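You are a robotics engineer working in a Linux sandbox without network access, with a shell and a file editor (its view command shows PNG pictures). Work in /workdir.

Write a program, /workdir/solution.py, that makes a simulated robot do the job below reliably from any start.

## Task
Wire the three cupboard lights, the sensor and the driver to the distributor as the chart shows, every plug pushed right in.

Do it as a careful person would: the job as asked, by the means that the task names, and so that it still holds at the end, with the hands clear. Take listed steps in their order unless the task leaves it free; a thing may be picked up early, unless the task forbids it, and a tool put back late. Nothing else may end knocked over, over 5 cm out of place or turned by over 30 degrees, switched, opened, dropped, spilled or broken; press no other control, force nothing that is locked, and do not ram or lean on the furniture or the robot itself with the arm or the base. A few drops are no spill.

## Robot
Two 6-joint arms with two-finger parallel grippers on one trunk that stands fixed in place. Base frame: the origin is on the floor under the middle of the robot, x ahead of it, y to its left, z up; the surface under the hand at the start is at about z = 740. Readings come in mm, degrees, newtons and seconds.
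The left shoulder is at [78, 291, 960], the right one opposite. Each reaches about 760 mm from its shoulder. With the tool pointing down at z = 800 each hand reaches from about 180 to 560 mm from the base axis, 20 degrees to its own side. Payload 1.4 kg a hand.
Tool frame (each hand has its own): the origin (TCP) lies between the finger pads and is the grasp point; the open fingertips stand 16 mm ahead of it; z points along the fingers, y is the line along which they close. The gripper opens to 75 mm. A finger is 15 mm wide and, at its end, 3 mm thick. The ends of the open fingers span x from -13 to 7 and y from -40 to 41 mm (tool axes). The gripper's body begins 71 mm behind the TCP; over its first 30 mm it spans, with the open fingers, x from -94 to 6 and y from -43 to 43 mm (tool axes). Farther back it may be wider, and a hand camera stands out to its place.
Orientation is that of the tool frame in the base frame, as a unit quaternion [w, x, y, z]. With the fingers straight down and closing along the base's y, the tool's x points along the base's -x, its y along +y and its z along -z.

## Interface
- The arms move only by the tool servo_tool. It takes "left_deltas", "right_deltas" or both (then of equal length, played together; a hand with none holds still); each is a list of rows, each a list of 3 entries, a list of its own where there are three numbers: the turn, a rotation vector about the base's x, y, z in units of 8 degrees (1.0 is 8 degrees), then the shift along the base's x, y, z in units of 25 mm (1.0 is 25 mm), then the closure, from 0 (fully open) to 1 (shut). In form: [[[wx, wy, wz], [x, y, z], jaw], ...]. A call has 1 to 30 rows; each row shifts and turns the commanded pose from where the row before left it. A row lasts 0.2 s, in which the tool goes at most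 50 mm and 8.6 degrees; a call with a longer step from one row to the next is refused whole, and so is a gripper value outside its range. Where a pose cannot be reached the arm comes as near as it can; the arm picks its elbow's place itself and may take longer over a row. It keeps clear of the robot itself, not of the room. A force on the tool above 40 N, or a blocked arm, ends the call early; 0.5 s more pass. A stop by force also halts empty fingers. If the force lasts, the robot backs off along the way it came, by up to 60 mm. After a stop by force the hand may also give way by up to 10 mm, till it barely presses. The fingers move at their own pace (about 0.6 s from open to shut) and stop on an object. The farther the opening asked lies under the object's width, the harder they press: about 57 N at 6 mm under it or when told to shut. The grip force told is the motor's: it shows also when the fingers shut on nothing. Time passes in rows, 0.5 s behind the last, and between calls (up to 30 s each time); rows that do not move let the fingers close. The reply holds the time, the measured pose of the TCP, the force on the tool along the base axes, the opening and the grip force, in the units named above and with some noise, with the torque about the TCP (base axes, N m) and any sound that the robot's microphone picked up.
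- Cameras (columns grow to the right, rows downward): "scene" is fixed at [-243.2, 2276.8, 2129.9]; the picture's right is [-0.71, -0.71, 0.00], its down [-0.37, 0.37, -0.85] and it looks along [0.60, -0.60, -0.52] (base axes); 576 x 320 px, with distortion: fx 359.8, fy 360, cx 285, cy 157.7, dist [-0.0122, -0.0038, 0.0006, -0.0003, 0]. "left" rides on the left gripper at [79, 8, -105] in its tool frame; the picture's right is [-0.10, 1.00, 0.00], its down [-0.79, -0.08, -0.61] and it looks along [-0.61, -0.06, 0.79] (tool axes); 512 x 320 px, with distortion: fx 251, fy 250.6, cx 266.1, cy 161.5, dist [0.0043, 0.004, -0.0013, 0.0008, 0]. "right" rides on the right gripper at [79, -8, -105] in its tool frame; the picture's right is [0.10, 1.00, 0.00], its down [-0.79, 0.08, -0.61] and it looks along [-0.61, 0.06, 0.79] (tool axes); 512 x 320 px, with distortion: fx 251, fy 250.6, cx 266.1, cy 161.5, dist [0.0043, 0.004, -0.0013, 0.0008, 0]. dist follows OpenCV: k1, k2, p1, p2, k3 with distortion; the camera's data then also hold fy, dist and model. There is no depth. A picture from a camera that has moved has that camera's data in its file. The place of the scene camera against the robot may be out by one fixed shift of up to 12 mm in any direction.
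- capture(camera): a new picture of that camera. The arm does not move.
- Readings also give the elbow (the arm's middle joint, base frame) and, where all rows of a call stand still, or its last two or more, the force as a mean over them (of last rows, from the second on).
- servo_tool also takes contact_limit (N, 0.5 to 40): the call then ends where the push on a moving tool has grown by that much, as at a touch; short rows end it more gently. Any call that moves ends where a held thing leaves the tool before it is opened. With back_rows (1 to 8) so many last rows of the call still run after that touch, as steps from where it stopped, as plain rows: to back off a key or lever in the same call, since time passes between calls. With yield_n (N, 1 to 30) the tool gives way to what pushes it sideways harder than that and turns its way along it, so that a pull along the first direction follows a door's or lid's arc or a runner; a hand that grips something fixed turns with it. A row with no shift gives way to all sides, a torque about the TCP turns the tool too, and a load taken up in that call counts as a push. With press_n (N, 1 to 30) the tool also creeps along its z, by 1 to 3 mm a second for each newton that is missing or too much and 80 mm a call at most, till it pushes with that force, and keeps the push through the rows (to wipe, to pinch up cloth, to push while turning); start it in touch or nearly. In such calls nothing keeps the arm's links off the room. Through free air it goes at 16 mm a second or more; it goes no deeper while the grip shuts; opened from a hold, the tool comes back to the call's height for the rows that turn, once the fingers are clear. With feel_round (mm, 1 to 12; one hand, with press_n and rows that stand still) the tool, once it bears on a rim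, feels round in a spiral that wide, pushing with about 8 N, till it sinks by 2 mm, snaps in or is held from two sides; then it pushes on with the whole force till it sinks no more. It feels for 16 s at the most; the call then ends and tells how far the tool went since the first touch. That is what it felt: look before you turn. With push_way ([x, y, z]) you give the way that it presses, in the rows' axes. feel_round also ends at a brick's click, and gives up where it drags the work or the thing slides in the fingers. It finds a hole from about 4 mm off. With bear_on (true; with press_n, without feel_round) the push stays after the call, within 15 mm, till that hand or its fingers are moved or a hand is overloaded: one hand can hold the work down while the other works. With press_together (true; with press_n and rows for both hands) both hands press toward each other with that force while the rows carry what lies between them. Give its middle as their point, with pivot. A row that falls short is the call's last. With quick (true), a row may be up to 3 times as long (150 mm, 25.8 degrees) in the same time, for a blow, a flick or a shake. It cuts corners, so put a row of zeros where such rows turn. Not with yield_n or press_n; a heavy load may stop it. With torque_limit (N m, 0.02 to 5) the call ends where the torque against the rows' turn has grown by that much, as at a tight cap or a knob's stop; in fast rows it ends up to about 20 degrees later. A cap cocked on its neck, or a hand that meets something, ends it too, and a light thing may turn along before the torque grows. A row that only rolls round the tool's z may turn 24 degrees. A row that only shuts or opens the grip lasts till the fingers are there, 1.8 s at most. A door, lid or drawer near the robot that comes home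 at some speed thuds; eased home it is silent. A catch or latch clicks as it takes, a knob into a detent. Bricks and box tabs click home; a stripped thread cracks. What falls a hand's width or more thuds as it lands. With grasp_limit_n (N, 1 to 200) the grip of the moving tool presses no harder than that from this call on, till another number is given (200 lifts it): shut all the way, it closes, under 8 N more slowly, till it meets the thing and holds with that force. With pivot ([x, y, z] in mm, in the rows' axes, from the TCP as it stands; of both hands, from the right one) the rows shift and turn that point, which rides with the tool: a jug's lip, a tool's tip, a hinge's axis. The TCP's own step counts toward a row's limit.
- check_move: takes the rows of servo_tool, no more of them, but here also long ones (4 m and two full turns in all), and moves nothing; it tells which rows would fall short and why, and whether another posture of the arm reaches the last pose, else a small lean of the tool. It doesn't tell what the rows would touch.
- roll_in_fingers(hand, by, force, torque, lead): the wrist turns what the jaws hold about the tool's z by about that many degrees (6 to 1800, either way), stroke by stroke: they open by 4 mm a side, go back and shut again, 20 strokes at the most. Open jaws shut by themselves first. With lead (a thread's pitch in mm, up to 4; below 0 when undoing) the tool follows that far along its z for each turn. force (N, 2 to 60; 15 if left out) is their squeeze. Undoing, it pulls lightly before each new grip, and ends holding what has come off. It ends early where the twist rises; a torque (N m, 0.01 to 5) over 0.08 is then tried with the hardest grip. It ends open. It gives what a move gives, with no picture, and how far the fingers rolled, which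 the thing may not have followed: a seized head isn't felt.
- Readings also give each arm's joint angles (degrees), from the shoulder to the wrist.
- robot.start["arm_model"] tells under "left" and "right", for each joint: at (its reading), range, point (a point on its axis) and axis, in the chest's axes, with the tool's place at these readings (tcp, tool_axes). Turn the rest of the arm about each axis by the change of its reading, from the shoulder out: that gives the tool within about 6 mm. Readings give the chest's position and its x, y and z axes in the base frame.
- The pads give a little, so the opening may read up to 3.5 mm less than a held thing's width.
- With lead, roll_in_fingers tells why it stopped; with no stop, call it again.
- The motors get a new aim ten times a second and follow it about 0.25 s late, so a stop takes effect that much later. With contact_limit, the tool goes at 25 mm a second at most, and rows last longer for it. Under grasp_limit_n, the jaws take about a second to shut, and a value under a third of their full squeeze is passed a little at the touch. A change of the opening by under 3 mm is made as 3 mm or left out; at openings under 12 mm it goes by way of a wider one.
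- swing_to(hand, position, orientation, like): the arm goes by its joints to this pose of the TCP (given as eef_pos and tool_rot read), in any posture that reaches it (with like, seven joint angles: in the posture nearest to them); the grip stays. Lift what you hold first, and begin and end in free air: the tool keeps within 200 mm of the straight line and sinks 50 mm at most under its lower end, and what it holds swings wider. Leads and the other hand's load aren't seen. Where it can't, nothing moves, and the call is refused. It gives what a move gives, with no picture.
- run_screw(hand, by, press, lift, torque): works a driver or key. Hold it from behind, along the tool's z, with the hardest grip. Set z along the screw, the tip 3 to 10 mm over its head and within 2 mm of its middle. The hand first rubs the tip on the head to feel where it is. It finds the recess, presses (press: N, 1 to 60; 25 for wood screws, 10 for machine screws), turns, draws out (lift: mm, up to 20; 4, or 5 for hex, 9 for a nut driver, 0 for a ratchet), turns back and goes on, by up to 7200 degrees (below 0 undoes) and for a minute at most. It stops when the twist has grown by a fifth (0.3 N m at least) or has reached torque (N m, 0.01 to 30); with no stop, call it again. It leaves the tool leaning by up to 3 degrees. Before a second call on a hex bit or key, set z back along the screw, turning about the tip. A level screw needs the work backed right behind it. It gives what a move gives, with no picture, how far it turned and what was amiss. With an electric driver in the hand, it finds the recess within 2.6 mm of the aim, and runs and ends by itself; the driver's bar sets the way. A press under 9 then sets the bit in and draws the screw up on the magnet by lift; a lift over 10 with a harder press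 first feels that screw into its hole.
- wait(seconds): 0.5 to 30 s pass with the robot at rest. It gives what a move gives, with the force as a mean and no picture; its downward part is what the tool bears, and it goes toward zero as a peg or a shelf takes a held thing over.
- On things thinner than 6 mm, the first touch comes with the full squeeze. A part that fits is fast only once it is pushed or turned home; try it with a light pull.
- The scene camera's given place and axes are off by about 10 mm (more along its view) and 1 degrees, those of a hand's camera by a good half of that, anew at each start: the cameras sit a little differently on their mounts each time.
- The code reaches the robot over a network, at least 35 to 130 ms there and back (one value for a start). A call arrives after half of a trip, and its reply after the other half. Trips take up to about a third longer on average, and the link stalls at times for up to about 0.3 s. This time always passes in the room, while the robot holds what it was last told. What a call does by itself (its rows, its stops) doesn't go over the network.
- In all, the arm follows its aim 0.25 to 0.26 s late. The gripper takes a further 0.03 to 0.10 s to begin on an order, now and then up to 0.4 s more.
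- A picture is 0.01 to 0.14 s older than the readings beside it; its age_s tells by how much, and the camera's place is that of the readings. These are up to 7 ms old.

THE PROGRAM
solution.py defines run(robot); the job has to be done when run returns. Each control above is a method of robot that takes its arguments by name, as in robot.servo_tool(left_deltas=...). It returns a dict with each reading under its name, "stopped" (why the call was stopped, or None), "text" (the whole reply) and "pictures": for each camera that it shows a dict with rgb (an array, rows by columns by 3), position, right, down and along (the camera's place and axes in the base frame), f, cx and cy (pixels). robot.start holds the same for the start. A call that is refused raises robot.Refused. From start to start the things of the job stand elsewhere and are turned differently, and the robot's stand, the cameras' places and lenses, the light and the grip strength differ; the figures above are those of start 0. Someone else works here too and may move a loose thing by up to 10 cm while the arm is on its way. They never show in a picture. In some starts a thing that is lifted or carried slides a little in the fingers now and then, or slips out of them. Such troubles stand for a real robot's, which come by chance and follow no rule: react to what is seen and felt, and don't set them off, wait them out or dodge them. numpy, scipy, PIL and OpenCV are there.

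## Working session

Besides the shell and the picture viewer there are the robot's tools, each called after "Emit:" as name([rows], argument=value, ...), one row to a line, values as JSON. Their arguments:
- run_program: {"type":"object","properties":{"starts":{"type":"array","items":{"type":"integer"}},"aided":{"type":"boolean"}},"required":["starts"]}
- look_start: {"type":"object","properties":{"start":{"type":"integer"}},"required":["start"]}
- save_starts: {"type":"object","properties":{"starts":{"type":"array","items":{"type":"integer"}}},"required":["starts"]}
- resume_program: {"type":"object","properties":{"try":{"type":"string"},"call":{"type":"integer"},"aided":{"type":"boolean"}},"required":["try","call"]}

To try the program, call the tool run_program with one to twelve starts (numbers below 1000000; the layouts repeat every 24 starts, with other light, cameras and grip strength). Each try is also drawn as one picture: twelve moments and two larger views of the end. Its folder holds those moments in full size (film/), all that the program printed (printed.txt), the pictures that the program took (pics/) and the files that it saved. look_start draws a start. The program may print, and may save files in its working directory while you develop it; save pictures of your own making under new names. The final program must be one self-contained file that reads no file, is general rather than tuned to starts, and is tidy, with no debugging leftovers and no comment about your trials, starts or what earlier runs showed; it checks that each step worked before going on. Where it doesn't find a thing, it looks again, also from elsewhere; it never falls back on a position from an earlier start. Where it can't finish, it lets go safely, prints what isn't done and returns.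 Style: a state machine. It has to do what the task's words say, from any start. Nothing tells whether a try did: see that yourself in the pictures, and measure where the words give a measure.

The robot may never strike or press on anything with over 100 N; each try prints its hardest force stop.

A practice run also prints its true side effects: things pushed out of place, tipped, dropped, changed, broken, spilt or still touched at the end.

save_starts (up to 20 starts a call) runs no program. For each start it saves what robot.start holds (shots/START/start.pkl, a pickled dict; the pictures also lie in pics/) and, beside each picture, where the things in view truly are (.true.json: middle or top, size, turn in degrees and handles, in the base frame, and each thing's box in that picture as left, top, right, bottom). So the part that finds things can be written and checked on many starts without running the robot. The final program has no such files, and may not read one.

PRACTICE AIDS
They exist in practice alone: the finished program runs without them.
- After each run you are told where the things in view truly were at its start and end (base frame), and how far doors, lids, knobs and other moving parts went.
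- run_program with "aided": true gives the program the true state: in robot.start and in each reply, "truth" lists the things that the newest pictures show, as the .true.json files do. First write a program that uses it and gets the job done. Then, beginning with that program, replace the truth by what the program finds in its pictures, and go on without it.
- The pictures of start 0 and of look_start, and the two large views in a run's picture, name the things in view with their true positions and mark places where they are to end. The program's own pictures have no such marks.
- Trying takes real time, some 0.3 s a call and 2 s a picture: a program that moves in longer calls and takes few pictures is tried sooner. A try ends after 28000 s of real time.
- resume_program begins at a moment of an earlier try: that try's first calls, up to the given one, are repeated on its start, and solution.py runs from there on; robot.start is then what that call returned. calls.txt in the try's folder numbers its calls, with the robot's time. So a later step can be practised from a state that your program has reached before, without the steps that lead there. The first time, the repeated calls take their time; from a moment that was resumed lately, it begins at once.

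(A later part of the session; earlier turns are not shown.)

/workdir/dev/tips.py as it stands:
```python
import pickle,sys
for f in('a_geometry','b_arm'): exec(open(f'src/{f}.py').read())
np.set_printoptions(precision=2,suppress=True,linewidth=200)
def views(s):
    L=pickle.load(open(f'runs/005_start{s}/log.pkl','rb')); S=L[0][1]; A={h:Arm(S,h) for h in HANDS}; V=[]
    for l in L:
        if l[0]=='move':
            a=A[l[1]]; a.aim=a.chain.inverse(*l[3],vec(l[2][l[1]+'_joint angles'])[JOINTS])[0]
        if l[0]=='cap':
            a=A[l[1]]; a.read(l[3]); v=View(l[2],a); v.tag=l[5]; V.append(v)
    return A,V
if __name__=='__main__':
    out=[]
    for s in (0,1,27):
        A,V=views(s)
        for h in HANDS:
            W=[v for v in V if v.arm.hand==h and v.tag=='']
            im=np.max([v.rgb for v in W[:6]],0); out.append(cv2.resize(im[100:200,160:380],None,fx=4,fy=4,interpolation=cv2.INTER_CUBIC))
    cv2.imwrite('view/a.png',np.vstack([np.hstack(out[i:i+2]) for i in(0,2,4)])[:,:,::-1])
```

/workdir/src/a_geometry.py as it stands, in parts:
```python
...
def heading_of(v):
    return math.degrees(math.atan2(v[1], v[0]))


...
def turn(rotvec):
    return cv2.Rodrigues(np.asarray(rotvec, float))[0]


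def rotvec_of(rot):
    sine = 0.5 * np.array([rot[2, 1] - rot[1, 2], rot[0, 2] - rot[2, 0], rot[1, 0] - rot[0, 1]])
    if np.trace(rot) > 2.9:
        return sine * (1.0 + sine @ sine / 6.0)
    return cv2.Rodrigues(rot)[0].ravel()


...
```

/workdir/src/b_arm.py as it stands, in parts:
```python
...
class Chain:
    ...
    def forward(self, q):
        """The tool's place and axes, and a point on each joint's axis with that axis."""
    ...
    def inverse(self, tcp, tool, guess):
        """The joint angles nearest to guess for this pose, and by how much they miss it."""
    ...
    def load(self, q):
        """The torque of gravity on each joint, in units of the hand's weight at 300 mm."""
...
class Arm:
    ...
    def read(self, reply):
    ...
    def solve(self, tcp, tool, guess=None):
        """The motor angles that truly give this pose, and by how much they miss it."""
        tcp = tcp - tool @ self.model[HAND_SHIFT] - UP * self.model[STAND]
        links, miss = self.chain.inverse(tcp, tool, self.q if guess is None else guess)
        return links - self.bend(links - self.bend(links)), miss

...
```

View /workdir/start0/pics/000_left.png

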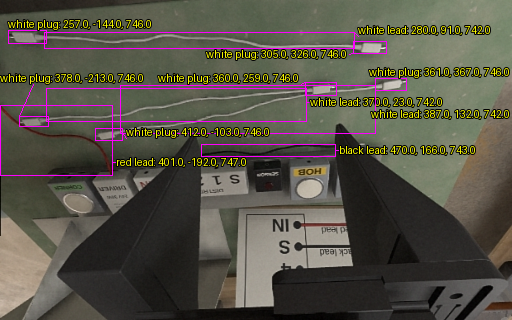

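```bash
cd /workdir && cat dev/exp2.py dev/kin.py dev/up.py dev/geo.py dev/geo2.py; ls view shots/0 runs/005_start0 | head -80; cat shots/0/*left*.true.json | head -c 3000
```

```text
def run(robot):
    x=X(robot); rng=np.random.default_rng(1)
    for h,o,sg in (('left','right',1),('right','left',-1)):
        x.move(o,[230,-sg*430,1000],Rtool(-sg*30,0))
        x.move(h,[300,sg*200,980],Rtool(0,0))
        last=(np.array([300,sg*200,980.]),0,0); n=0
        while n<45:
            p=np.array([rng.uniform(280,480),sg*rng.uniform(-150,380),rng.choice([815,830,860,900,960,1000])])
            yaw=rng.choice([0,0,0,-90,90,45,-45])+rng.uniform(-10,10); tilt=rng.uniform(-15 if p[2]>880 else 0,35)
            if abs(yaw-last[1])>100 or np.linalg.norm(p-last[0])>260: continue
            if p[0]>440 and (p[2]>900 or tilt<10 or abs(yaw)>20): continue
            if any(x.K[h].margin(last[0]+(p-last[0])*a,Rtool(last[1]+(yaw-last[1])*a,last[2]+(tilt-last[2])*a))[0]<6 for a in(1,.75,.5,.25)): continue
            x.move(h,p,Rtool(yaw,tilt),still=1); x.wait(0.5); x.cap(h); last=(p,yaw,tilt); n+=1
        x.move(h,[350,sg*150,900],Rtool(0,15)); x.move(h,[440,sg*100,815],Rtool(0,25))
        if h=='left':
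            print('creep'); 
            for i in range(5): print(x.err(h)); x.wait(1)
            for ax in range(3):
                print('steps',ax)
                for d in [1]*7+[-1]*12+[1]*5:
                    v=np.zeros(3); v[ax]=d; x.rel(h,v); print(d,x.pose(h)[0],*x.err(h))
            for j in (0.5,0.7,0.8,1,0): x.move(h,x.cmd[h][0],x.cmd[h][1],jaw=j,still=3); x.cap(h,'jaw'); print(j,x.r[h+'_finger_gap'])
        x.move(h,[300,sg*200,980],Rtool(0,0))
    x.save()
import numpy as np
from scipy.spatial.transform import Rotation as Rot
def Rq(q): return Rot.from_quat([q[1],q[2],q[3],q[0]]).as_matrix()
def rv(v):
    v=np.asarray(v,float); a=np.linalg.norm(v)
    if a<1e-12: return np.eye(3)
    k=v/a; K=np.array([[0,-k[2],k[1]],[k[2],0,-k[0]],[-k[1],k[0],0]])
    return np.eye(3)+np.sin(a)*K+(1-np.cos(a))*K@K
def lg(R): return Rot.from_matrix(R).as_rotvec()
def Rtool(yaw,tilt,roll=0):
    return rv([0,0,np.radians(yaw)])@rv([np.radians(roll),0,0])@rv([0,-np.radians(tilt),0])@np.diag([-1.,1,-1])
J=[0,1,3,4,5,6]
class Kin:
    def __init__(s,start,h):
        m=start['arm_model'][h]; c=np.array(start['chest position']); 
        s.at=np.array(m['at'])[J]; s.rng=np.array(m['range'])[J]
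        s.pt=np.array(m['point'])[J]+c; s.ax=np.array(m['axis'])[J]; s.ax/=np.linalg.norm(s.ax,axis=1)[:,None]
        s.tcp=np.array(m['tcp'])+c; U,_,V=np.linalg.svd(np.array(m['tool_axes']).T); s.R0=U@V
    def fk(s,q,full=False):
        R=np.eye(3); t=np.zeros(3); P=[];A=[]
        for i in range(6):
            P.append(R@s.pt[i]+t); A.append(R@s.ax[i])
            Ri=rv(s.ax[i]*np.radians(q[i]-s.at[i])); t=R@(s.pt[i]-Ri@s.pt[i])+t; R=R@Ri
        p=R@s.tcp+t; R=R@s.R0
        return (p,R,np.array(P),np.array(A)) if full else (p,R)
    def ik(s,p,R,q0=None,it=60):
        q=np.array(s.at if q0 is None else q0,float)
        for _ in range(it):
            pp,RR,P,A=s.fk(q,True)
            e=np.r_[p-pp,200*lg(R@RR.T)]
            if np.linalg.norm(e)<0.05: break
            Jm=np.vstack([np.cross(A,pp-P).T,200*A.T])
            dq=np.degrees(Jm.T@np.linalg.solve(Jm@Jm.T+25*np.eye(6),e))
            dq*=min(1,20/np.abs(dq).max())
            q=np.clip(q+dq,s.rng[:,0],s.rng[:,1])
        return q,np.linalg.norm(e)
    def margin(s,p,R):
        q,e=s.ik(np.array(p,float),R)
        if e>1: return -e,q
        m=np.minimum(q-s.rng[:,0],s.rng[:,1]-q); m[2]-=12
        return m.min(),q
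import sys,cv2,numpy as np
# up.py out scale in1 [in2...]  (optional crop x0,y0,x1,y1 with @)
out=sys.argv[1]; s=float(sys.argv[2]); cols=int(sys.argv[3]); ims=[]
for a in sys.argv[4:]:
    p,*c=a.split('@'); im=cv2.imread(p)
    if c:
        x0,y0,x1,y1=map(int,c[0].split(',')); im=im[y0:y1,x0:x1]
    ims.append(cv2.resize(im,None,fx=s,fy=s,interpolation=cv2.INTER_CUBIC))
h=max(i.shape[0] for i in ims); w=max(i.shape[1] for i in ims)
rows=(len(ims)+cols-1)//cols
M=np.zeros((h*rows,w*cols,3),np.uint8)
for k,i in enumerate(ims): M[k//cols*h:k//cols*h+i.shape[0],k%cols*w:k%cols*w+i.shape[1]]=i
cv2.imwrite(out,M)
import sys; sys.path.insert(0,'dev')
from sfm5 import *
K,D,B=load(0)
G=rv([0,0,np.radians(-0.79)]); f=lambda P:(P-[400,0,740])@G.T*(1-.0008)+[405.31,-7.27,740]
D=[d for d in D if d['ng']>=40]
for d in D: d['ct']=f(d['ct']); d['Rt']=G@d['Rt']
P=f(B['P'][B['tl']>=5]); P=P[P[:,2]>765]
for y0 in range(360,-260,-40):
    m=(P[:,1]<y0)&(P[:,1]>y0-40); 
    if m.sum(): print(y0,m.sum(),np.median(P[m,2]).round(1),end=' | ')
def ortho(G3,D,sel):
    S=[]
    for d in D:
        if not sel(d): continue
        u,v=proj(d['pic'],d['ct'],d['Rt'],G3); im=cv2.remap(d['pic']['rgb'],u.astype('f4'),v.astype('f4'),cv2.INTER_CUBIC).astype('f4')
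        bad=(u<3)|(u>508)|(v<2)|(v>250)|((v>110)&(np.abs(np.abs(u-268)-72-(v-120)*.4)<18+(v-120)*.5))
        im[bad]=np.nan; S.append(im)
    return np.nan_to_num(np.nanmedian(S,0)).astype('u1')
s=2.5
a,b=np.meshgrid(390-np.arange(660*s)/s,620-np.arange(170*s)/s)
top=ortho(np.dstack([b,a,a*0+float(sys.argv[1])]),D,lambda d:d['ct'][2]>900)
a,b=np.meshgrid(390-np.arange(660*s)/s,810-np.arange(80*s)/s)
fr=ortho(np.dstack([a*0+float(sys.argv[2]),a,b]),D,lambda d:d['ct'][2]<1000 and d['ct'][0]<380)
a,b=np.meshgrid(390-np.arange(660*s)/s,500-np.arange(120*s)/s)
pl=ortho(np.dstack([b,a,a*0+746.5]),D,lambda d:d['ct'][2]>900)
im=np.vstack([top,fr,pl]); im=np.clip(im*1.3,0,255).astype('u1')
im[::4,::125]=(255,255,0); im[::25,::6]=(255,255,0)
cv2.imwrite('view/a.png',im[:,:,::-1])
import sys; sys.path.insert(0,'dev')
from sfm5 import *
import json
st=int(sys.argv[1])
K,D,B=load(st); D=[d for d in D if d['ng']>=40]
T=[t for t in json.load(open(f'shots/{st}/pics/000_left.true.json'))['things'] if 'plug' in t['name']]
off=np.array(eval(sys.argv[2])); s=6; rows=[]
for t in T:
    c=np.array(t['centre'],float)+off; c[2]=746.5; cand=[]
    for d in D:
        u,v=proj(d['pic'],d['ct'],d['Rt'],c); r=c-d['ct']
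        if 30<u<480 and 15<v<110: cand.append((np.linalg.norm(r)*(np.linalg.norm(r)/-r[2])**3,d))
    cand.sort(key=lambda a:a[0]); row=[]
    for _,d in cand[:2]:
        a,b=np.meshgrid(c[1]+40-np.arange(80*s)/s,c[0]+20-np.arange(40*s)/s)
        u,v=proj(d['pic'],d['ct'],d['Rt'],np.dstack([b,a,a*0+746.5])); im=cv2.remap(d['pic']['rgb'],u.astype('f4'),v.astype('f4'),cv2.INTER_CUBIC)
        im=np.clip(im*1.3,0,255).astype('u1'); im[::4,::60]=(255,255,0); im[::60,::4]=(255,255,0)
        cv2.putText(im,str((c-d['ct']).round(0)),(5,20),0,.5,(255,255,255)); row.append(im)
    while len(row)<2: row.append(np.zeros((40*s,80*s,3),'u1'))
    rows.append(np.hstack(row))
rows.append(rows[0]*0)
cv2.imwrite('view/a.png',np.hstack([np.vstack(rows[:5]),np.vstack(rows[5:10])])[:,:,::-1])
runs/005_start0:
calls.txt
film
film.png
log.pkl
pics
printed.txt
solution.py

shots/0:
pics
start.pkl

view:
a.png
b.png
c.pngcat: 'shots/0/*left*.true.json': No such file or directory
```

```bash
cd /workdir && cat shots/0/pics/000_left.true.json | head -c 2500; echo; cat runs/005_start0/calls.txt | head -20; python3 - <<'E'
__name__='x'
exec(open('dev/tips.py').read())
A,V=views(0)
for i,v in enumerate(V):
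    t=v.tool; print(i,v.arm.hand[0],v.tcp.round(0),round(heading_of(-t[:,0]+0*t[:,2])),round(np.degrees(np.arccos(-t[2,2]))),end=' | ')
E
ls runs/005_start0/pics | head
```

```text
{"time_s": 0.0, "things": [{"name": "white lead", "centre": [280.0, 91.0, 742.0], "corners": [[259.0, -123.0, 746.0], [303.0, 305.0, 746.0], [303.0, 305.0, 746.0], [259.0, -123.0, 746.0]], "top_z": 746.0, "box": [44, 32, 354, 48]}, {"name": "white plug", "centre": [305.0, 326.0, 746.0], "size": [13.0, 13.0, 46.0], "yaw": -90.0, "tilt": 90, "foot_top_z": [740.0, 753.0], "box": [353, 41, 386, 53]}, {"name": "white plug", "centre": [257.0, -144.0, 746.0], "size": [13.0, 13.0, 46.0], "yaw": 74.0, "tilt": 90, "foot_top_z": [740.0, 753.0], "box": [8, 30, 46, 43]}, {"name": "white lead", "centre": [370.0, 23.0, 742.0], "corners": [[378.0, -192.0, 746.0], [378.0, -192.0, 746.0], [361.0, 238.0, 746.0], [361.0, 238.0, 746.0]], "top_z": 746.0, "box": [46, 88, 306, 121]}, {"name": "white plug", "centre": [360.0, 259.0, 746.0], "size": [13.0, 13.0, 46.0], "yaw": -43.0, "tilt": 90, "foot_top_z": [740.0, 753.0], "box": [305, 82, 336, 95]}, {"name": "white plug", "centre": [378.0, -213.0, 746.0], "size": [13.0, 13.0, 46.0], "yaw": 49.0, "tilt": 90, "foot_top_z": [740.0, 753.0], "box": [19, 116, 48, 126]}, {"name": "white lead", "centre": [387.0, 132.0, 742.0], "corners": [[409.0, -82.0, 746.0], [409.0, -82.0, 746.0], [364.0, 345.0, 746.0], [364.0, 345.0, 746.0]], "top_z": 746.0, "box": [120, 85, 375, 133]}, {"name": "white plug", "centre": [361.0, 367.0, 746.0], "size": [13.0, 13.0, 46.0], "yaw": -106.0, "tilt": 90, "foot_top_z": [740.0, 753.0], "box": [375, 78, 406, 90]}, {"name": "white plug", "centre": [412.0, -103.0, 746.0], "size": [13.0, 13.0, 46.0], "yaw": 77.0, "tilt": 90, "foot_top_z": [740.0, 753.0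], "box": [95, 128, 122, 140]}, {"name": "black lead", "centre": [470.0, 166.0, 743.0], "corners": [[469.0, 36.0, 746.0], [469.0, 36.0, 746.0], [469.0, 296.0, 746.0], [469.0, 296.0, 746.0]], "top_z": 746.0, "box": [201, 144, 335, 156]}, {"name": "black plug", "centre": [469.0, 319.0, 746.0], "size": [13.0, 13.0, 51.0], "yaw": -112.0, "tilt": 90, "foot_top_z": [740.0, 753.0]}, {"name": "black plug", "centre": [469.0, 12.0, 746.0], "size": [13.0, 13.0, 51.0], "yaw": 101.0, "tilt": 90, "foot_top_z": [740.0, 753.0]}, {"name": "red lead", "centre": [401.0, -192.0, 747.0], "corners": [[348.0, -254.0, 742.0], [482.0, -116.0, 771.0], [473.0, -115.0, 771.0], [310.0, -236.0, 746.0]], "top_z": 771.0, "box": [0, 105, 112, 175]}, {"name": "red plug", "centre": [294.0, -222.0, 746.0], "size": [13.0, 13.0, 46.0], "yaw": -170.0, "tilt": 90, "foot_top_z": [740.0, 753.0]}]}
1 3.2 s servo_tool
2 4.2 s servo_tool
3 6.9 s servo_tool
4 8.0 s wait
5 8.2 s capture
6 9.6 s servo_tool
7 10.8 s wait
8 10.9 s capture
9 13.5 s servo_tool
10 14.6 s wait
11 14.8 s capture
12 18.0 s servo_tool
13 19.1 s wait
14 19.3 s capture
15 21.9 s servo_tool
16 23.1 s wait
17 23.2 s capture
18 26.1 s servo_tool
19 27.2 s wait
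20 27.3 s capture
0 l [381. 354. 816.] 9 11 | 1 l [363. 292. 827.] 1 1 | 2 l [423. 139. 988.] -7 31 | 3 l [405. 301. 827.] 84 29 | 4 l [382. 125. 995.] 38 26 | 5 l [299. 302. 956.] -38 8 | 6 l [308. 108. 860.] -47 20 | 7 l [282. 206. 857.] -38 29 | 8 l [290. 285. 858.] -4 11 | 9 l [304.  52. 811.] 3 15 | 10 l [355. -88. 808.] -4 11 | 11 l [339. 157. 808.] -39 25 | 12 l [428. 164. 855.] -41 17 | 13 l [298. 108. 894.] -7 10 | 14 l [339.  60. 951.] -51 32 | 15 l [390.  55. 955.] 46 28 | 16 l [427. 169. 830.] 6 9 | 17 l [296. 360. 856.] -84 18 | 18 l [312. 353. 957.] -1 8 | 19 l [319. 138. 831.] -80 33 | 20 l [303.  44. 811.] 2 9 | 21 l [332.   7. 886.] 4 16 | 22 l [304.  57. 852.] 7 14 | 23 l [ 313. -134.  855.] 9 22 | 24 l [361. -80. 813.] -41 27 | 25 l [413.  85. 849.] 4 10 | 26 l [334.  79. 805.] -83 21 | 27 l [389. 308. 811.] -9 14 | 28 l [315. 333. 854.] 4 11 | 29 l [351. 144. 855.] -55 5 | 30 l [455.  71. 825.] -11 10 | 31 l [354.  25. 817.] 41 24 | 32 l [344. 173. 807.] 38 12 | 33 l [364. 311. 853.] 0 31 | 34 l [324. 236. 812.] -83 13 | 35 l [386.  47. 824.] -37 21 | 36 l [346. 213. 988.] -4 3 | 37 l [307.  38. 825.] 2 12 | 38 l [393. 120. 821.] -8 17 | 39 l [445.  84. 808.] -6 25 | 40 l [310. -41. 886.] 1 26 | 41 l [326. 166. 830.] -91 21 | 42 l [435. 377. 825.] -94 21 | 43 l [405. 286. 988.] -51 26 | 44 l [337. 234. 860.] 0 12 | 45 l [436. 102. 807.] 0 24 | 46 l [435. 102. 806.] 0 24 | 47 l [435. 103. 806.] 0 24 | 48 l [435. 103. 806.] 0 24 | 49 l [435. 103. 806.] 0 24 | 50 r [ 385. -170.  857.] 88 30 | 51 r [ 327. -258.  896.] 97 7 | 52 r [ 316. -287.  953.] 42 1 | 53 r [298. -89. 859.] 1 21 | 54 r [ 392. -283.  894.] 7 32 | 55 r [ 420. -309.  831.] 4 32 | 56 r [ 289. -284.  829.] 6 22 | 57 r [ 307. -362.  828.] -51 33 | 58 r [ 331. -322.  957.] -55 14 | 59 r [ 342.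 -342.  857.] 42 29 | 60 r [ 364. -230.  818.] 37 33 | 61 r [ 280. -102.  958.] 97 11 | 62 r [ 305. -278.  996.] 84 19 | 63 r [ 305. -206.  902.] 80 11 | 64 r [ 422. -251.  856.] 97 26 | 65 r [ 303. -366.  994.] 51 31 | 66 r [ 281. -188.  959.] 9 5 | 67 r [ 340. -367.  958.] -80 23 | 68 r [ 371. -294.  997.] -88 10 | 69 r [ 392. -344.  818.] 7 33 | 70 r [ 386. -360.  897.] 90 8 | 71 r [ 369. -211.  897.] 4 8 | 72 r [ 410. -345.  858.] -2 8 | 73 r [ 357. -326.  856.] -4 25 | 74 r [ 376. -106.  958.] -40 8 | 75 r [385. -21. 811.] -46 30 | 76 r [ 422. -124.  821.] -5 24 | 77 r [ 322. -145.  896.] 47 15 | 78 r [387. -76. 813.] -4 16 | 79 r [ 437. -195.  829.] -1 6 | 80 r [438.   1. 895.] 6 32 | 81 r [343.  11. 830.] 0 7 | 82 r [395.  39. 802.] 44 29 | 83 r [412.  68. 825.] 46 18 | 84 r [320.  75. 802.] 0 12 | 85 r [368.  69. 846.] 4 30 | 86 r [310.  91. 818.] 47 32 | 87 r [365.  54. 811.] 6 3 | 88 r [ 405. -148.  821.] 53 7 | 89 r [ 374. -244.  825.] -8 3 | 90 r [332. -54. 830.] -7 10 | 91 r [346. -83. 891.] -4 7 | 92 r [299. -37. 894.] 5 20 | 93 r [350. -12. 858.] 9 25 | 94 r [348.  32. 812.] 5 32 | 000_left.json
000_left.png
000_right.json
000_right.png
000_scene.json
000_scene.png
006_left.json
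006_left.png
009_left.json
009_left.png
```

```bash
cd /workdir && python3 - <<'E'
__name__='x'
exec(open('dev/tips.py').read())
A,V=views(0)
ims=[cv2.resize(V[i].rgb[::-1,::-1],None,fx=1.8,fy=1.8,interpolation=cv2.INTER_CUBIC) for i in (2,45,55,80,76,33)]
cv2.imwrite('view/a.png',np.vstack([np.hstack(ims[i:i+2]) for i in(0,2,4)])[:,:,::-1])
E
```

```text
(no output)
```

View /workdir/view/a.png

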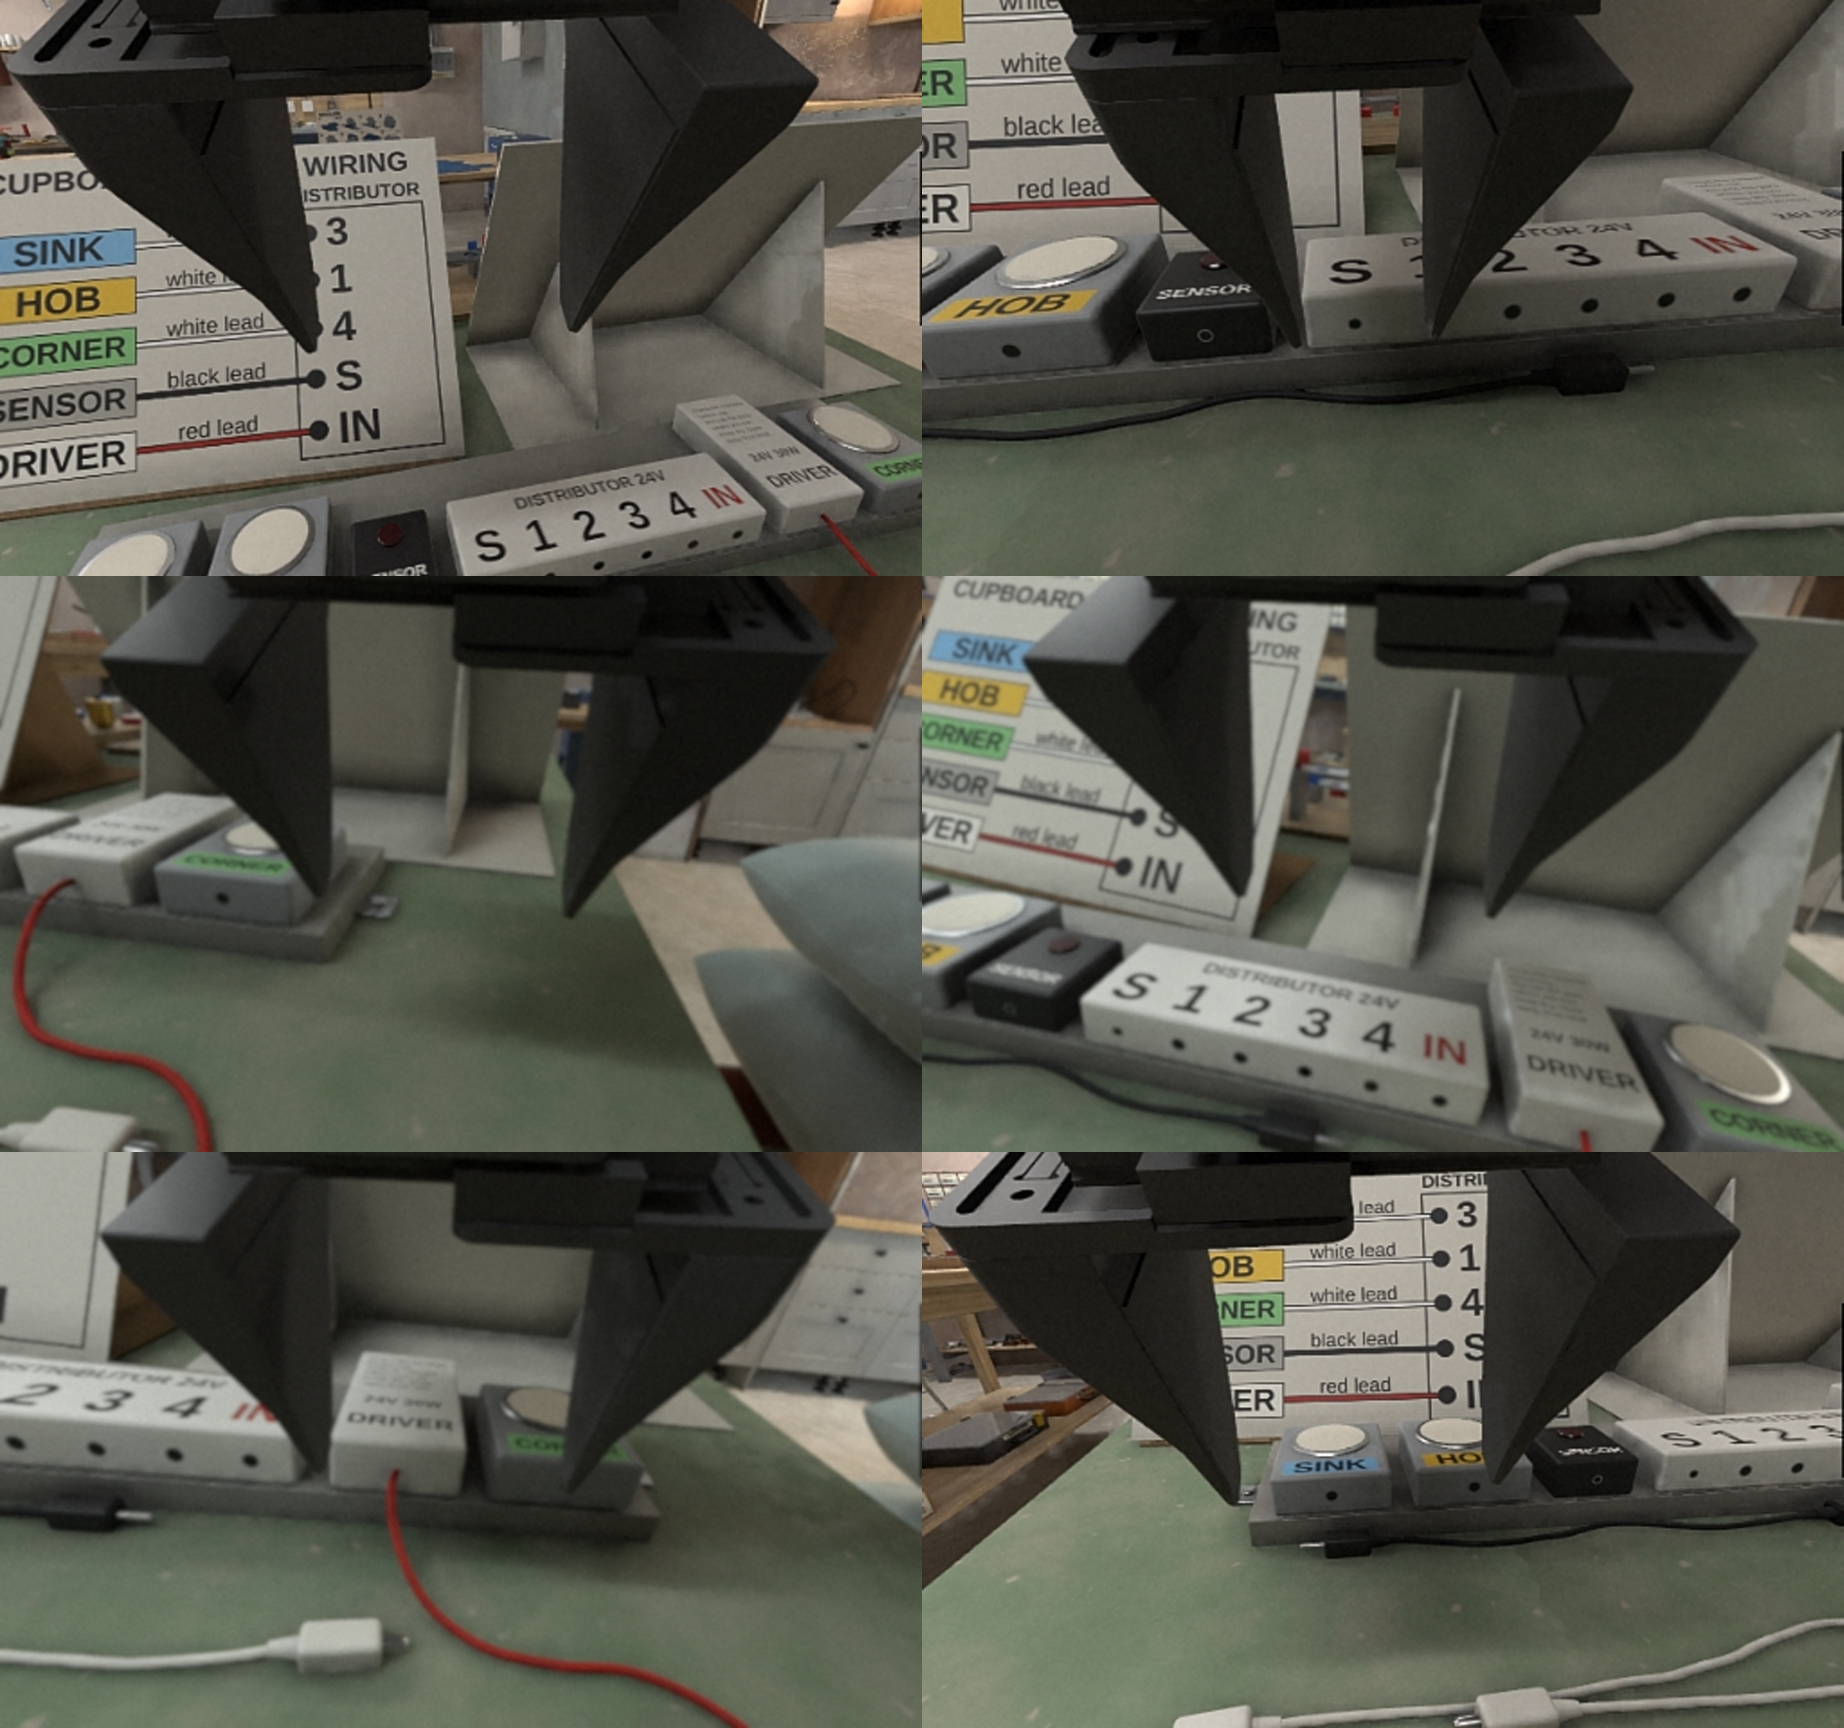

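```bash
cd /workdir && python3 - <<'E'
import pickle,json,glob,numpy as np
for s in range(24):
    S=pickle.load(open(f'shots/{s}/start.pkl','rb'))
    T={}
    for f in glob.glob(f'shots/{s}/pics/*.true.json'):
        for t in json.load(open(f))['things']: T[(t['name'],tuple(t['centre']))]=t
    print(s,np.round(S['chest position']),np.round(S['chest axes'][0],2),' '.join(f"{n[0]}({c[0]:.0f},{c[1]:.0f})" for n,c in T if 'plug' in n), [n for n,c in T if 'plug' not in n and 'lead' not in n], [[x[:2] for x in t['corners'] if x[2]>765][:1] for (n,c),t in T.items() if n=='red lead'])
E
python3 dev/up.py view/a.png 1.7 2 shots/11/pics/000_left.png shots/11/pics/000_right.png shots/11/pics/000_scene.png shots/35/pics/000_scene.png shots/35/pics/000_left.png shots/35/pics/000_right.png
```

```text
0 [ -0.   0. 960.] [ 1. -0.  0.] w(305,326) w(257,-144) w(360,259) w(378,-213) w(361,367) w(412,-103) b(469,319) b(469,12) r(294,-222) [] [[[482.0, -116.0]]]
1 [  0.   0. 960.] [ 1. -0.  0.] w(313,377) w(304,-93) w(355,299) w(266,-149) w(441,352) w(379,-117) b(402,224) b(424,-79) r(305,-226) ['wiring chart', 'manifold leaflet'] [[[482.0, -116.0]]]
2 [ -0.   0. 960.] [ 1. -0.  0.] w(393,324) w(307,-138) w(342,264) w(360,-204) w(458,333) w(373,-132) b(390,170) b(471,-124) r(350,-299) ['manifold leaflet'] [[[482.0, -216.0]]]
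3 [  0.   0. 960.] [ 1. -0.  0.] w(303,369) w(275,-102) w(340,379) w(323,-93) w(371,381) w(373,-92) b(457,299) b(472,-8) r(312,-223) [] [[[482.0, -116.0]]]
4 [  0.  -0. 960.] [ 1. -0.  0.] w(318,287) w(333,-186) w(399,251) w(507,-207) w(511,217) w(446,-249) b(460,141) b(453,-154) r(367,-247) [] [[[532.0, -166.0]]]
5 [ -0.   0. 960.] [1. 0. 0.] w(311,336) w(273,-135) w(449,402) w(338,-58) w(391,279) w(398,-192) b(442,288) b(446,-19) r(330,-245) [] [[[482.0, -116.0]]]
6 [  0.  -0. 960.] [ 1. -0.  0.] w(444,378) w(307,-69) w(354,-155) w(366,386) w(366,-84) b(471,186) b(407,-114) r(351,-254) ['wiring chart', 'manifold leaflet'] [[[482.0, -116.0]]]
7 [  0.   0. 960.] [ 1. -0.  0.] w(261,277) w(263,-196) w(323,340) w(283,-131) w(468,322) w(393,-144) b(469,247) b(473,-60) r(330,-206) ['wiring chart'] [[[482.0, -116.0]]]
8 [ -0.   0. 960.] [ 1. -0.  0.] w(265,396) w(315,-74) w(472,272) w(383,-189) w(311,373) w(389,-93) b(418,336) b(465,33) r(315,-199) ['manifold leaflet'] [[[482.0, -116.0]]]
9 [  0.  -0. 960.] [ 1. -0.  0.] w(294,365) w(335,-104) w(470,381) w(358,-77) w(372,202) w(272,-260) b(448,246) b(454,-62) r(333,-242) ['wiring chart', 'manifold leaflet'] [[[482.0, -166.0]]]
10 [ -0.   0. 960.] [ 1. -0.  0.] w(302,325) w(282,-147) w(351,287) w(325,-185) w(446,403) w(473,-68) b(471,193) b(438,-113) r(338,-296) [] [[[482.0, -166.0]]]
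11 [  0.   0. 960.] [1. 0. 0.] w(302,-246) w(407,-388) w(332,-365) b(447,-278) r(226,-413) [] [[[400.0, -423.0]]]
12 [ -0.  -0. 960.] [1. 0. 0.] w(310,434) w(315,-37) w(333,333) w(274,-133) w(404,402) w(398,-70) b(442,256) b(468,-50) r(359,-230) ['wiring chart'] [[[482.0, -116.0]]]
13 [ -0.   0. 960.] [ 1. -0.  0.] w(286,365) w(276,-107) w(455,417) w(339,-41) w(467,275) w(457,-197) b(445,283) b(454,-24) r(324,-241) [] [[[482.0, -116.0]]]
14 [  0.  -0. 960.] [ 1. -0.  0.] w(306,270) w(401,-193) w(469,390) w(350,-65) w(339,361) w(406,-105) b(391,227) b(470,-68) r(321,-207) [] [[[482.0, -116.0]]]
15 [ -0.  -0. 960.] [ 1. -0.  0.] w(328,391) w(310,-81) w(326,299) w(281,-171) w(366,305) w(385,-168) b(446,210) b(426,-96) r(341,-237) [] [[[482.0, -166.0]]]
16 [ -0.  -0. 960.] [ 1. -0.  0.] w(270,360) w(296,-111) w(476,431) w(468,-42) w(373,303) w(466,-156) b(412,314) b(376,10) r(348,-200) ['manifold leaflet'] [[[482.0, -116.0]]]
17 [  0.  -0. 960.] [ 1. -0.  0.] w(426,387) w(304,-68) w(326,336) w(336,-135) w(264,283) w(379,-172) b(420,224) b(468,-80) r(318,-241) [] [[[482.0, -116.0]]]
18 [  0.   0. 960.] [ 1. -0.  0.] w(336,428) w(327,-43) w(343,339) w(282,-128) w(448,360) w(411,-111) b(450,259) b(426,-47) r(361,-211) ['wiring chart'] [[[482.0, -116.0]]]
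19 [  0.   0. 960.] [ 1. -0.  0.] w(289,270) w(270,-203) w(297,368) w(357,-101) w(335,365) w(409,-102) b(414,260) b(446,-46) r(345,-248) ['manifold leaflet'] [[[482.0, -116.0]]]
20 [  0.  -0. 960.] [ 1. -0.  0.] w(336,436) w(332,-36) w(349,328) w(468,-125) w(466,363) w(406,-101) b(467,271) b(460,-36) r(319,-194) ['blue rag', 'wiring chart'] [[[482.0, -116.0]]]
21 [  0.  -0. 960.] [1. 0. 0.] w(301,371) w(258,-99) w(334,335) w(305,-136) w(381,281) w(378,-191) b(414,176) b(467,-126) r(344,-252) ['blue rag'] [[[482.0, -116.0]]]
22 [ -0.   0. 960.] [ 1. -0.  0.] w(273,-115) w(354,323) w(314,-148) w(385,314) w(386,-159) b(472,300) b(435,-5) r(356,-220) ['wiring chart'] [[[482.0, -116.0]]]
23 [  0.  -0. 960.] [ 1. -0.  0.] w(314,384) w(310,-88) w(432,375) w(466,-96) w(389,292) w(452,-176) b(430,251) b(403,-52) r(290,-220) [] [[[482.0, -116.0]]]
```

View /workdir/view/a.png

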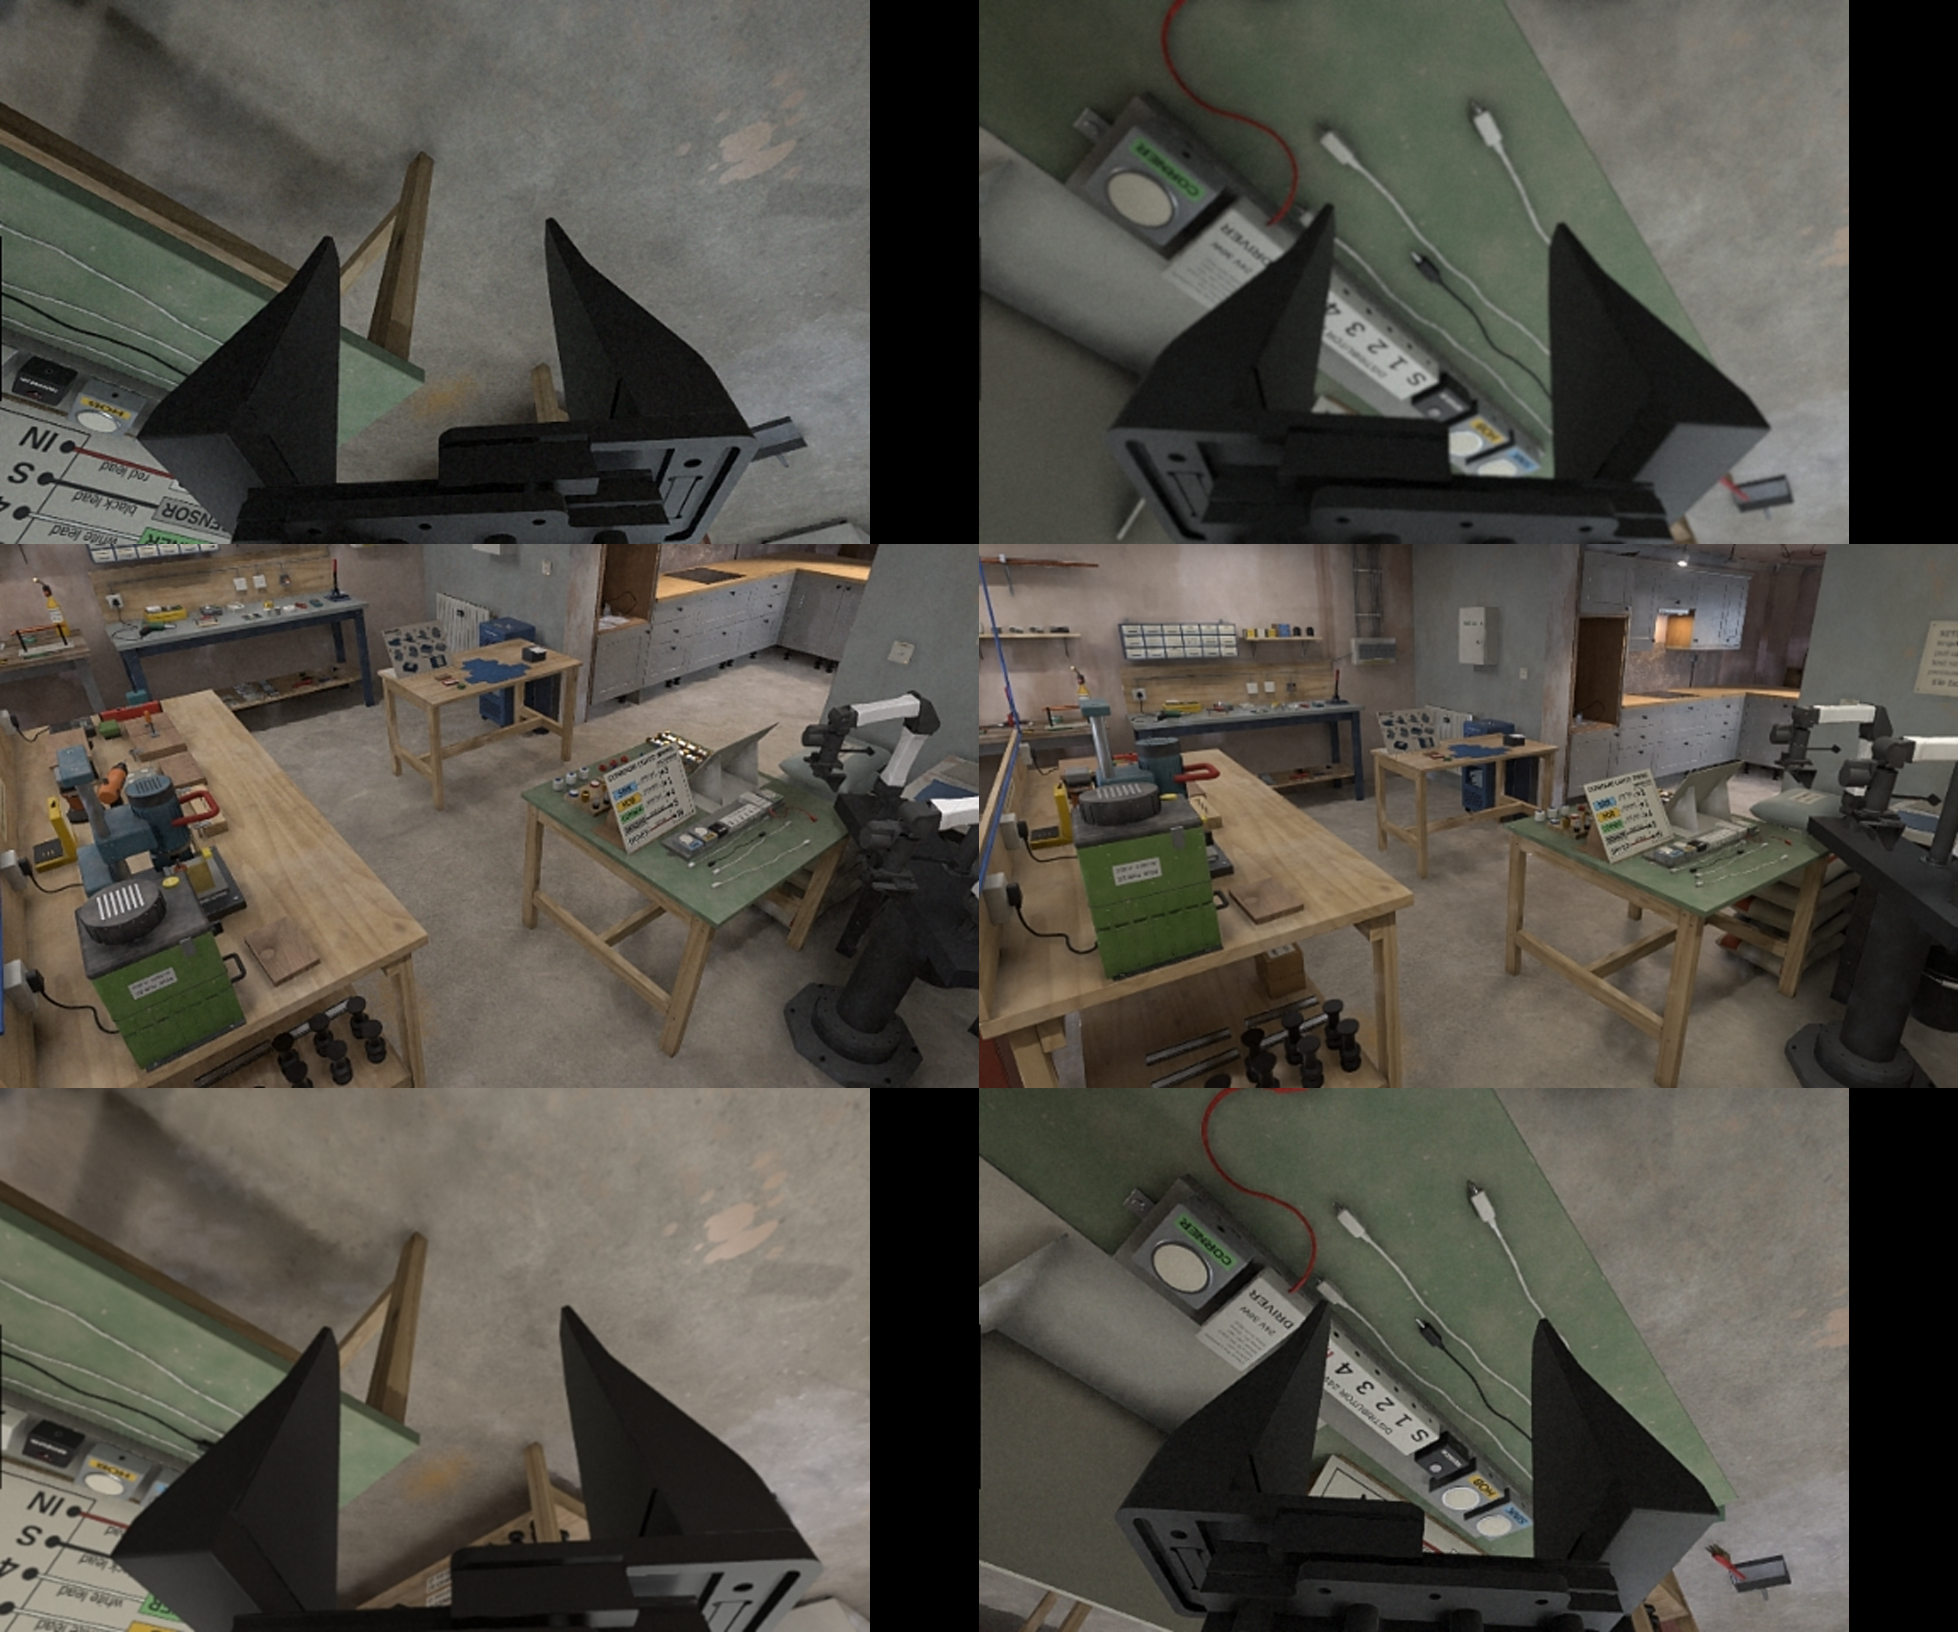

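```bash
cd /workdir && df -h . | tail -1; du -sh runs/*; ls runs/005_start0/pics | wc -l; python3 - <<'E'
__name__='x'
exec(open('dev/tips.py').read())
for s in (0,1,27):
    L=pickle.load(open(f'runs/005_start{s}/log.pkl','rb')); S=L[0][1]; A={h:Arm(S,h) for h in HANDS}
    if s==0: print(A['left'].chain.range, A['left'].chain.points, A['left'].chain.axes,A['left'].chain.tcp)
    D={h:[] for h in HANDS}; W=vec(0.25,0.7,0.6,0.5,0.4,0.35); way={h:np.zeros(6) for h in HANDS}; prev={}
    for i,l in enumerate(L):
        if l[0]=='move':
            h=l[1]; a=A[h]; p0,R0=a.chain.forward(a.aim)[:2]; p1,R1=l[3]; w=rotvec_of(R1@R0.T)
            for f in np.linspace(0,1,12)[1:]:
                q=a.chain.inverse(p0+(p1-p0)*f,turn(w*f)@R0,a.aim)[0]; way[h]=np.clip(way[h]+(q-a.aim)/W,-1,1); a.aim=q
            a.read(l[2]); q1=a.q.copy()
            if L[i+1][0]=='wait':
                a.read(L[i+1][1]); D[h].append((a.aim-a.q,way[h].copy(),a.chain.load(a.q),a.q-q1))
    for h in HANDS:
        lag,wy,ld,cr=map(np.array,zip(*D[h])); print(s,h,len(lag),'creep rms',cr.std(0))
        for j in range(6):
            M=np.c_[wy[:,j],np.ones(len(lag)),ld[:,j]-ld[:,j].mean(),wy[:,j]*(ld[:,j]-ld[:,j].mean())]
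            c=np.linalg.solve(M.T@M+1e-3*np.eye(4),M.T@lag[:,j]); r=lag[:,j]-M@c; print('   ',j,c,'load',ld[:,j].mean().round(2),ld[:,j].std().round(2),'res',r.std().round(3),(1.48*np.median(abs(r))).round(3))
E
```

```text
/dev/vda        252G  1.7G   80G   3% /
764K	runs/002_start1
14M	runs/004_start0
74M	runs/005_start0
73M	runs/005_start1
73M	runs/005_start27
11M	runs/006_start4
196
[[-148.  173.]
 [ -88.  118.]
 [   2.  175.]
 [ -88.   88.]
 [   2.  178.]
 [-118.  118.]] [[  60.12  300.08  919.2 ]
 [  78.22  291.47  960.1 ]
 [ 103.71  279.46 1222.6 ]
 [ 328.27  173.47 1267.2 ]
 [ 364.46  156.45 1193.5 ]
 [ 329.07  173.37 1157.9 ]] [[ 0.    0.   -1.  ]
 [ 0.43  0.9   0.  ]
 [ 0.43  0.9   0.  ]
 [ 0.43  0.9   0.  ]
 [ 0.9  -0.43  0.01]
 [-0.01 -0.    1.  ]] [ 286.27  173.79 1026.5 ]Traceback (most recent call last):
  File "<stdin>", line 13, in <module>
IndexError: list index out of range
```

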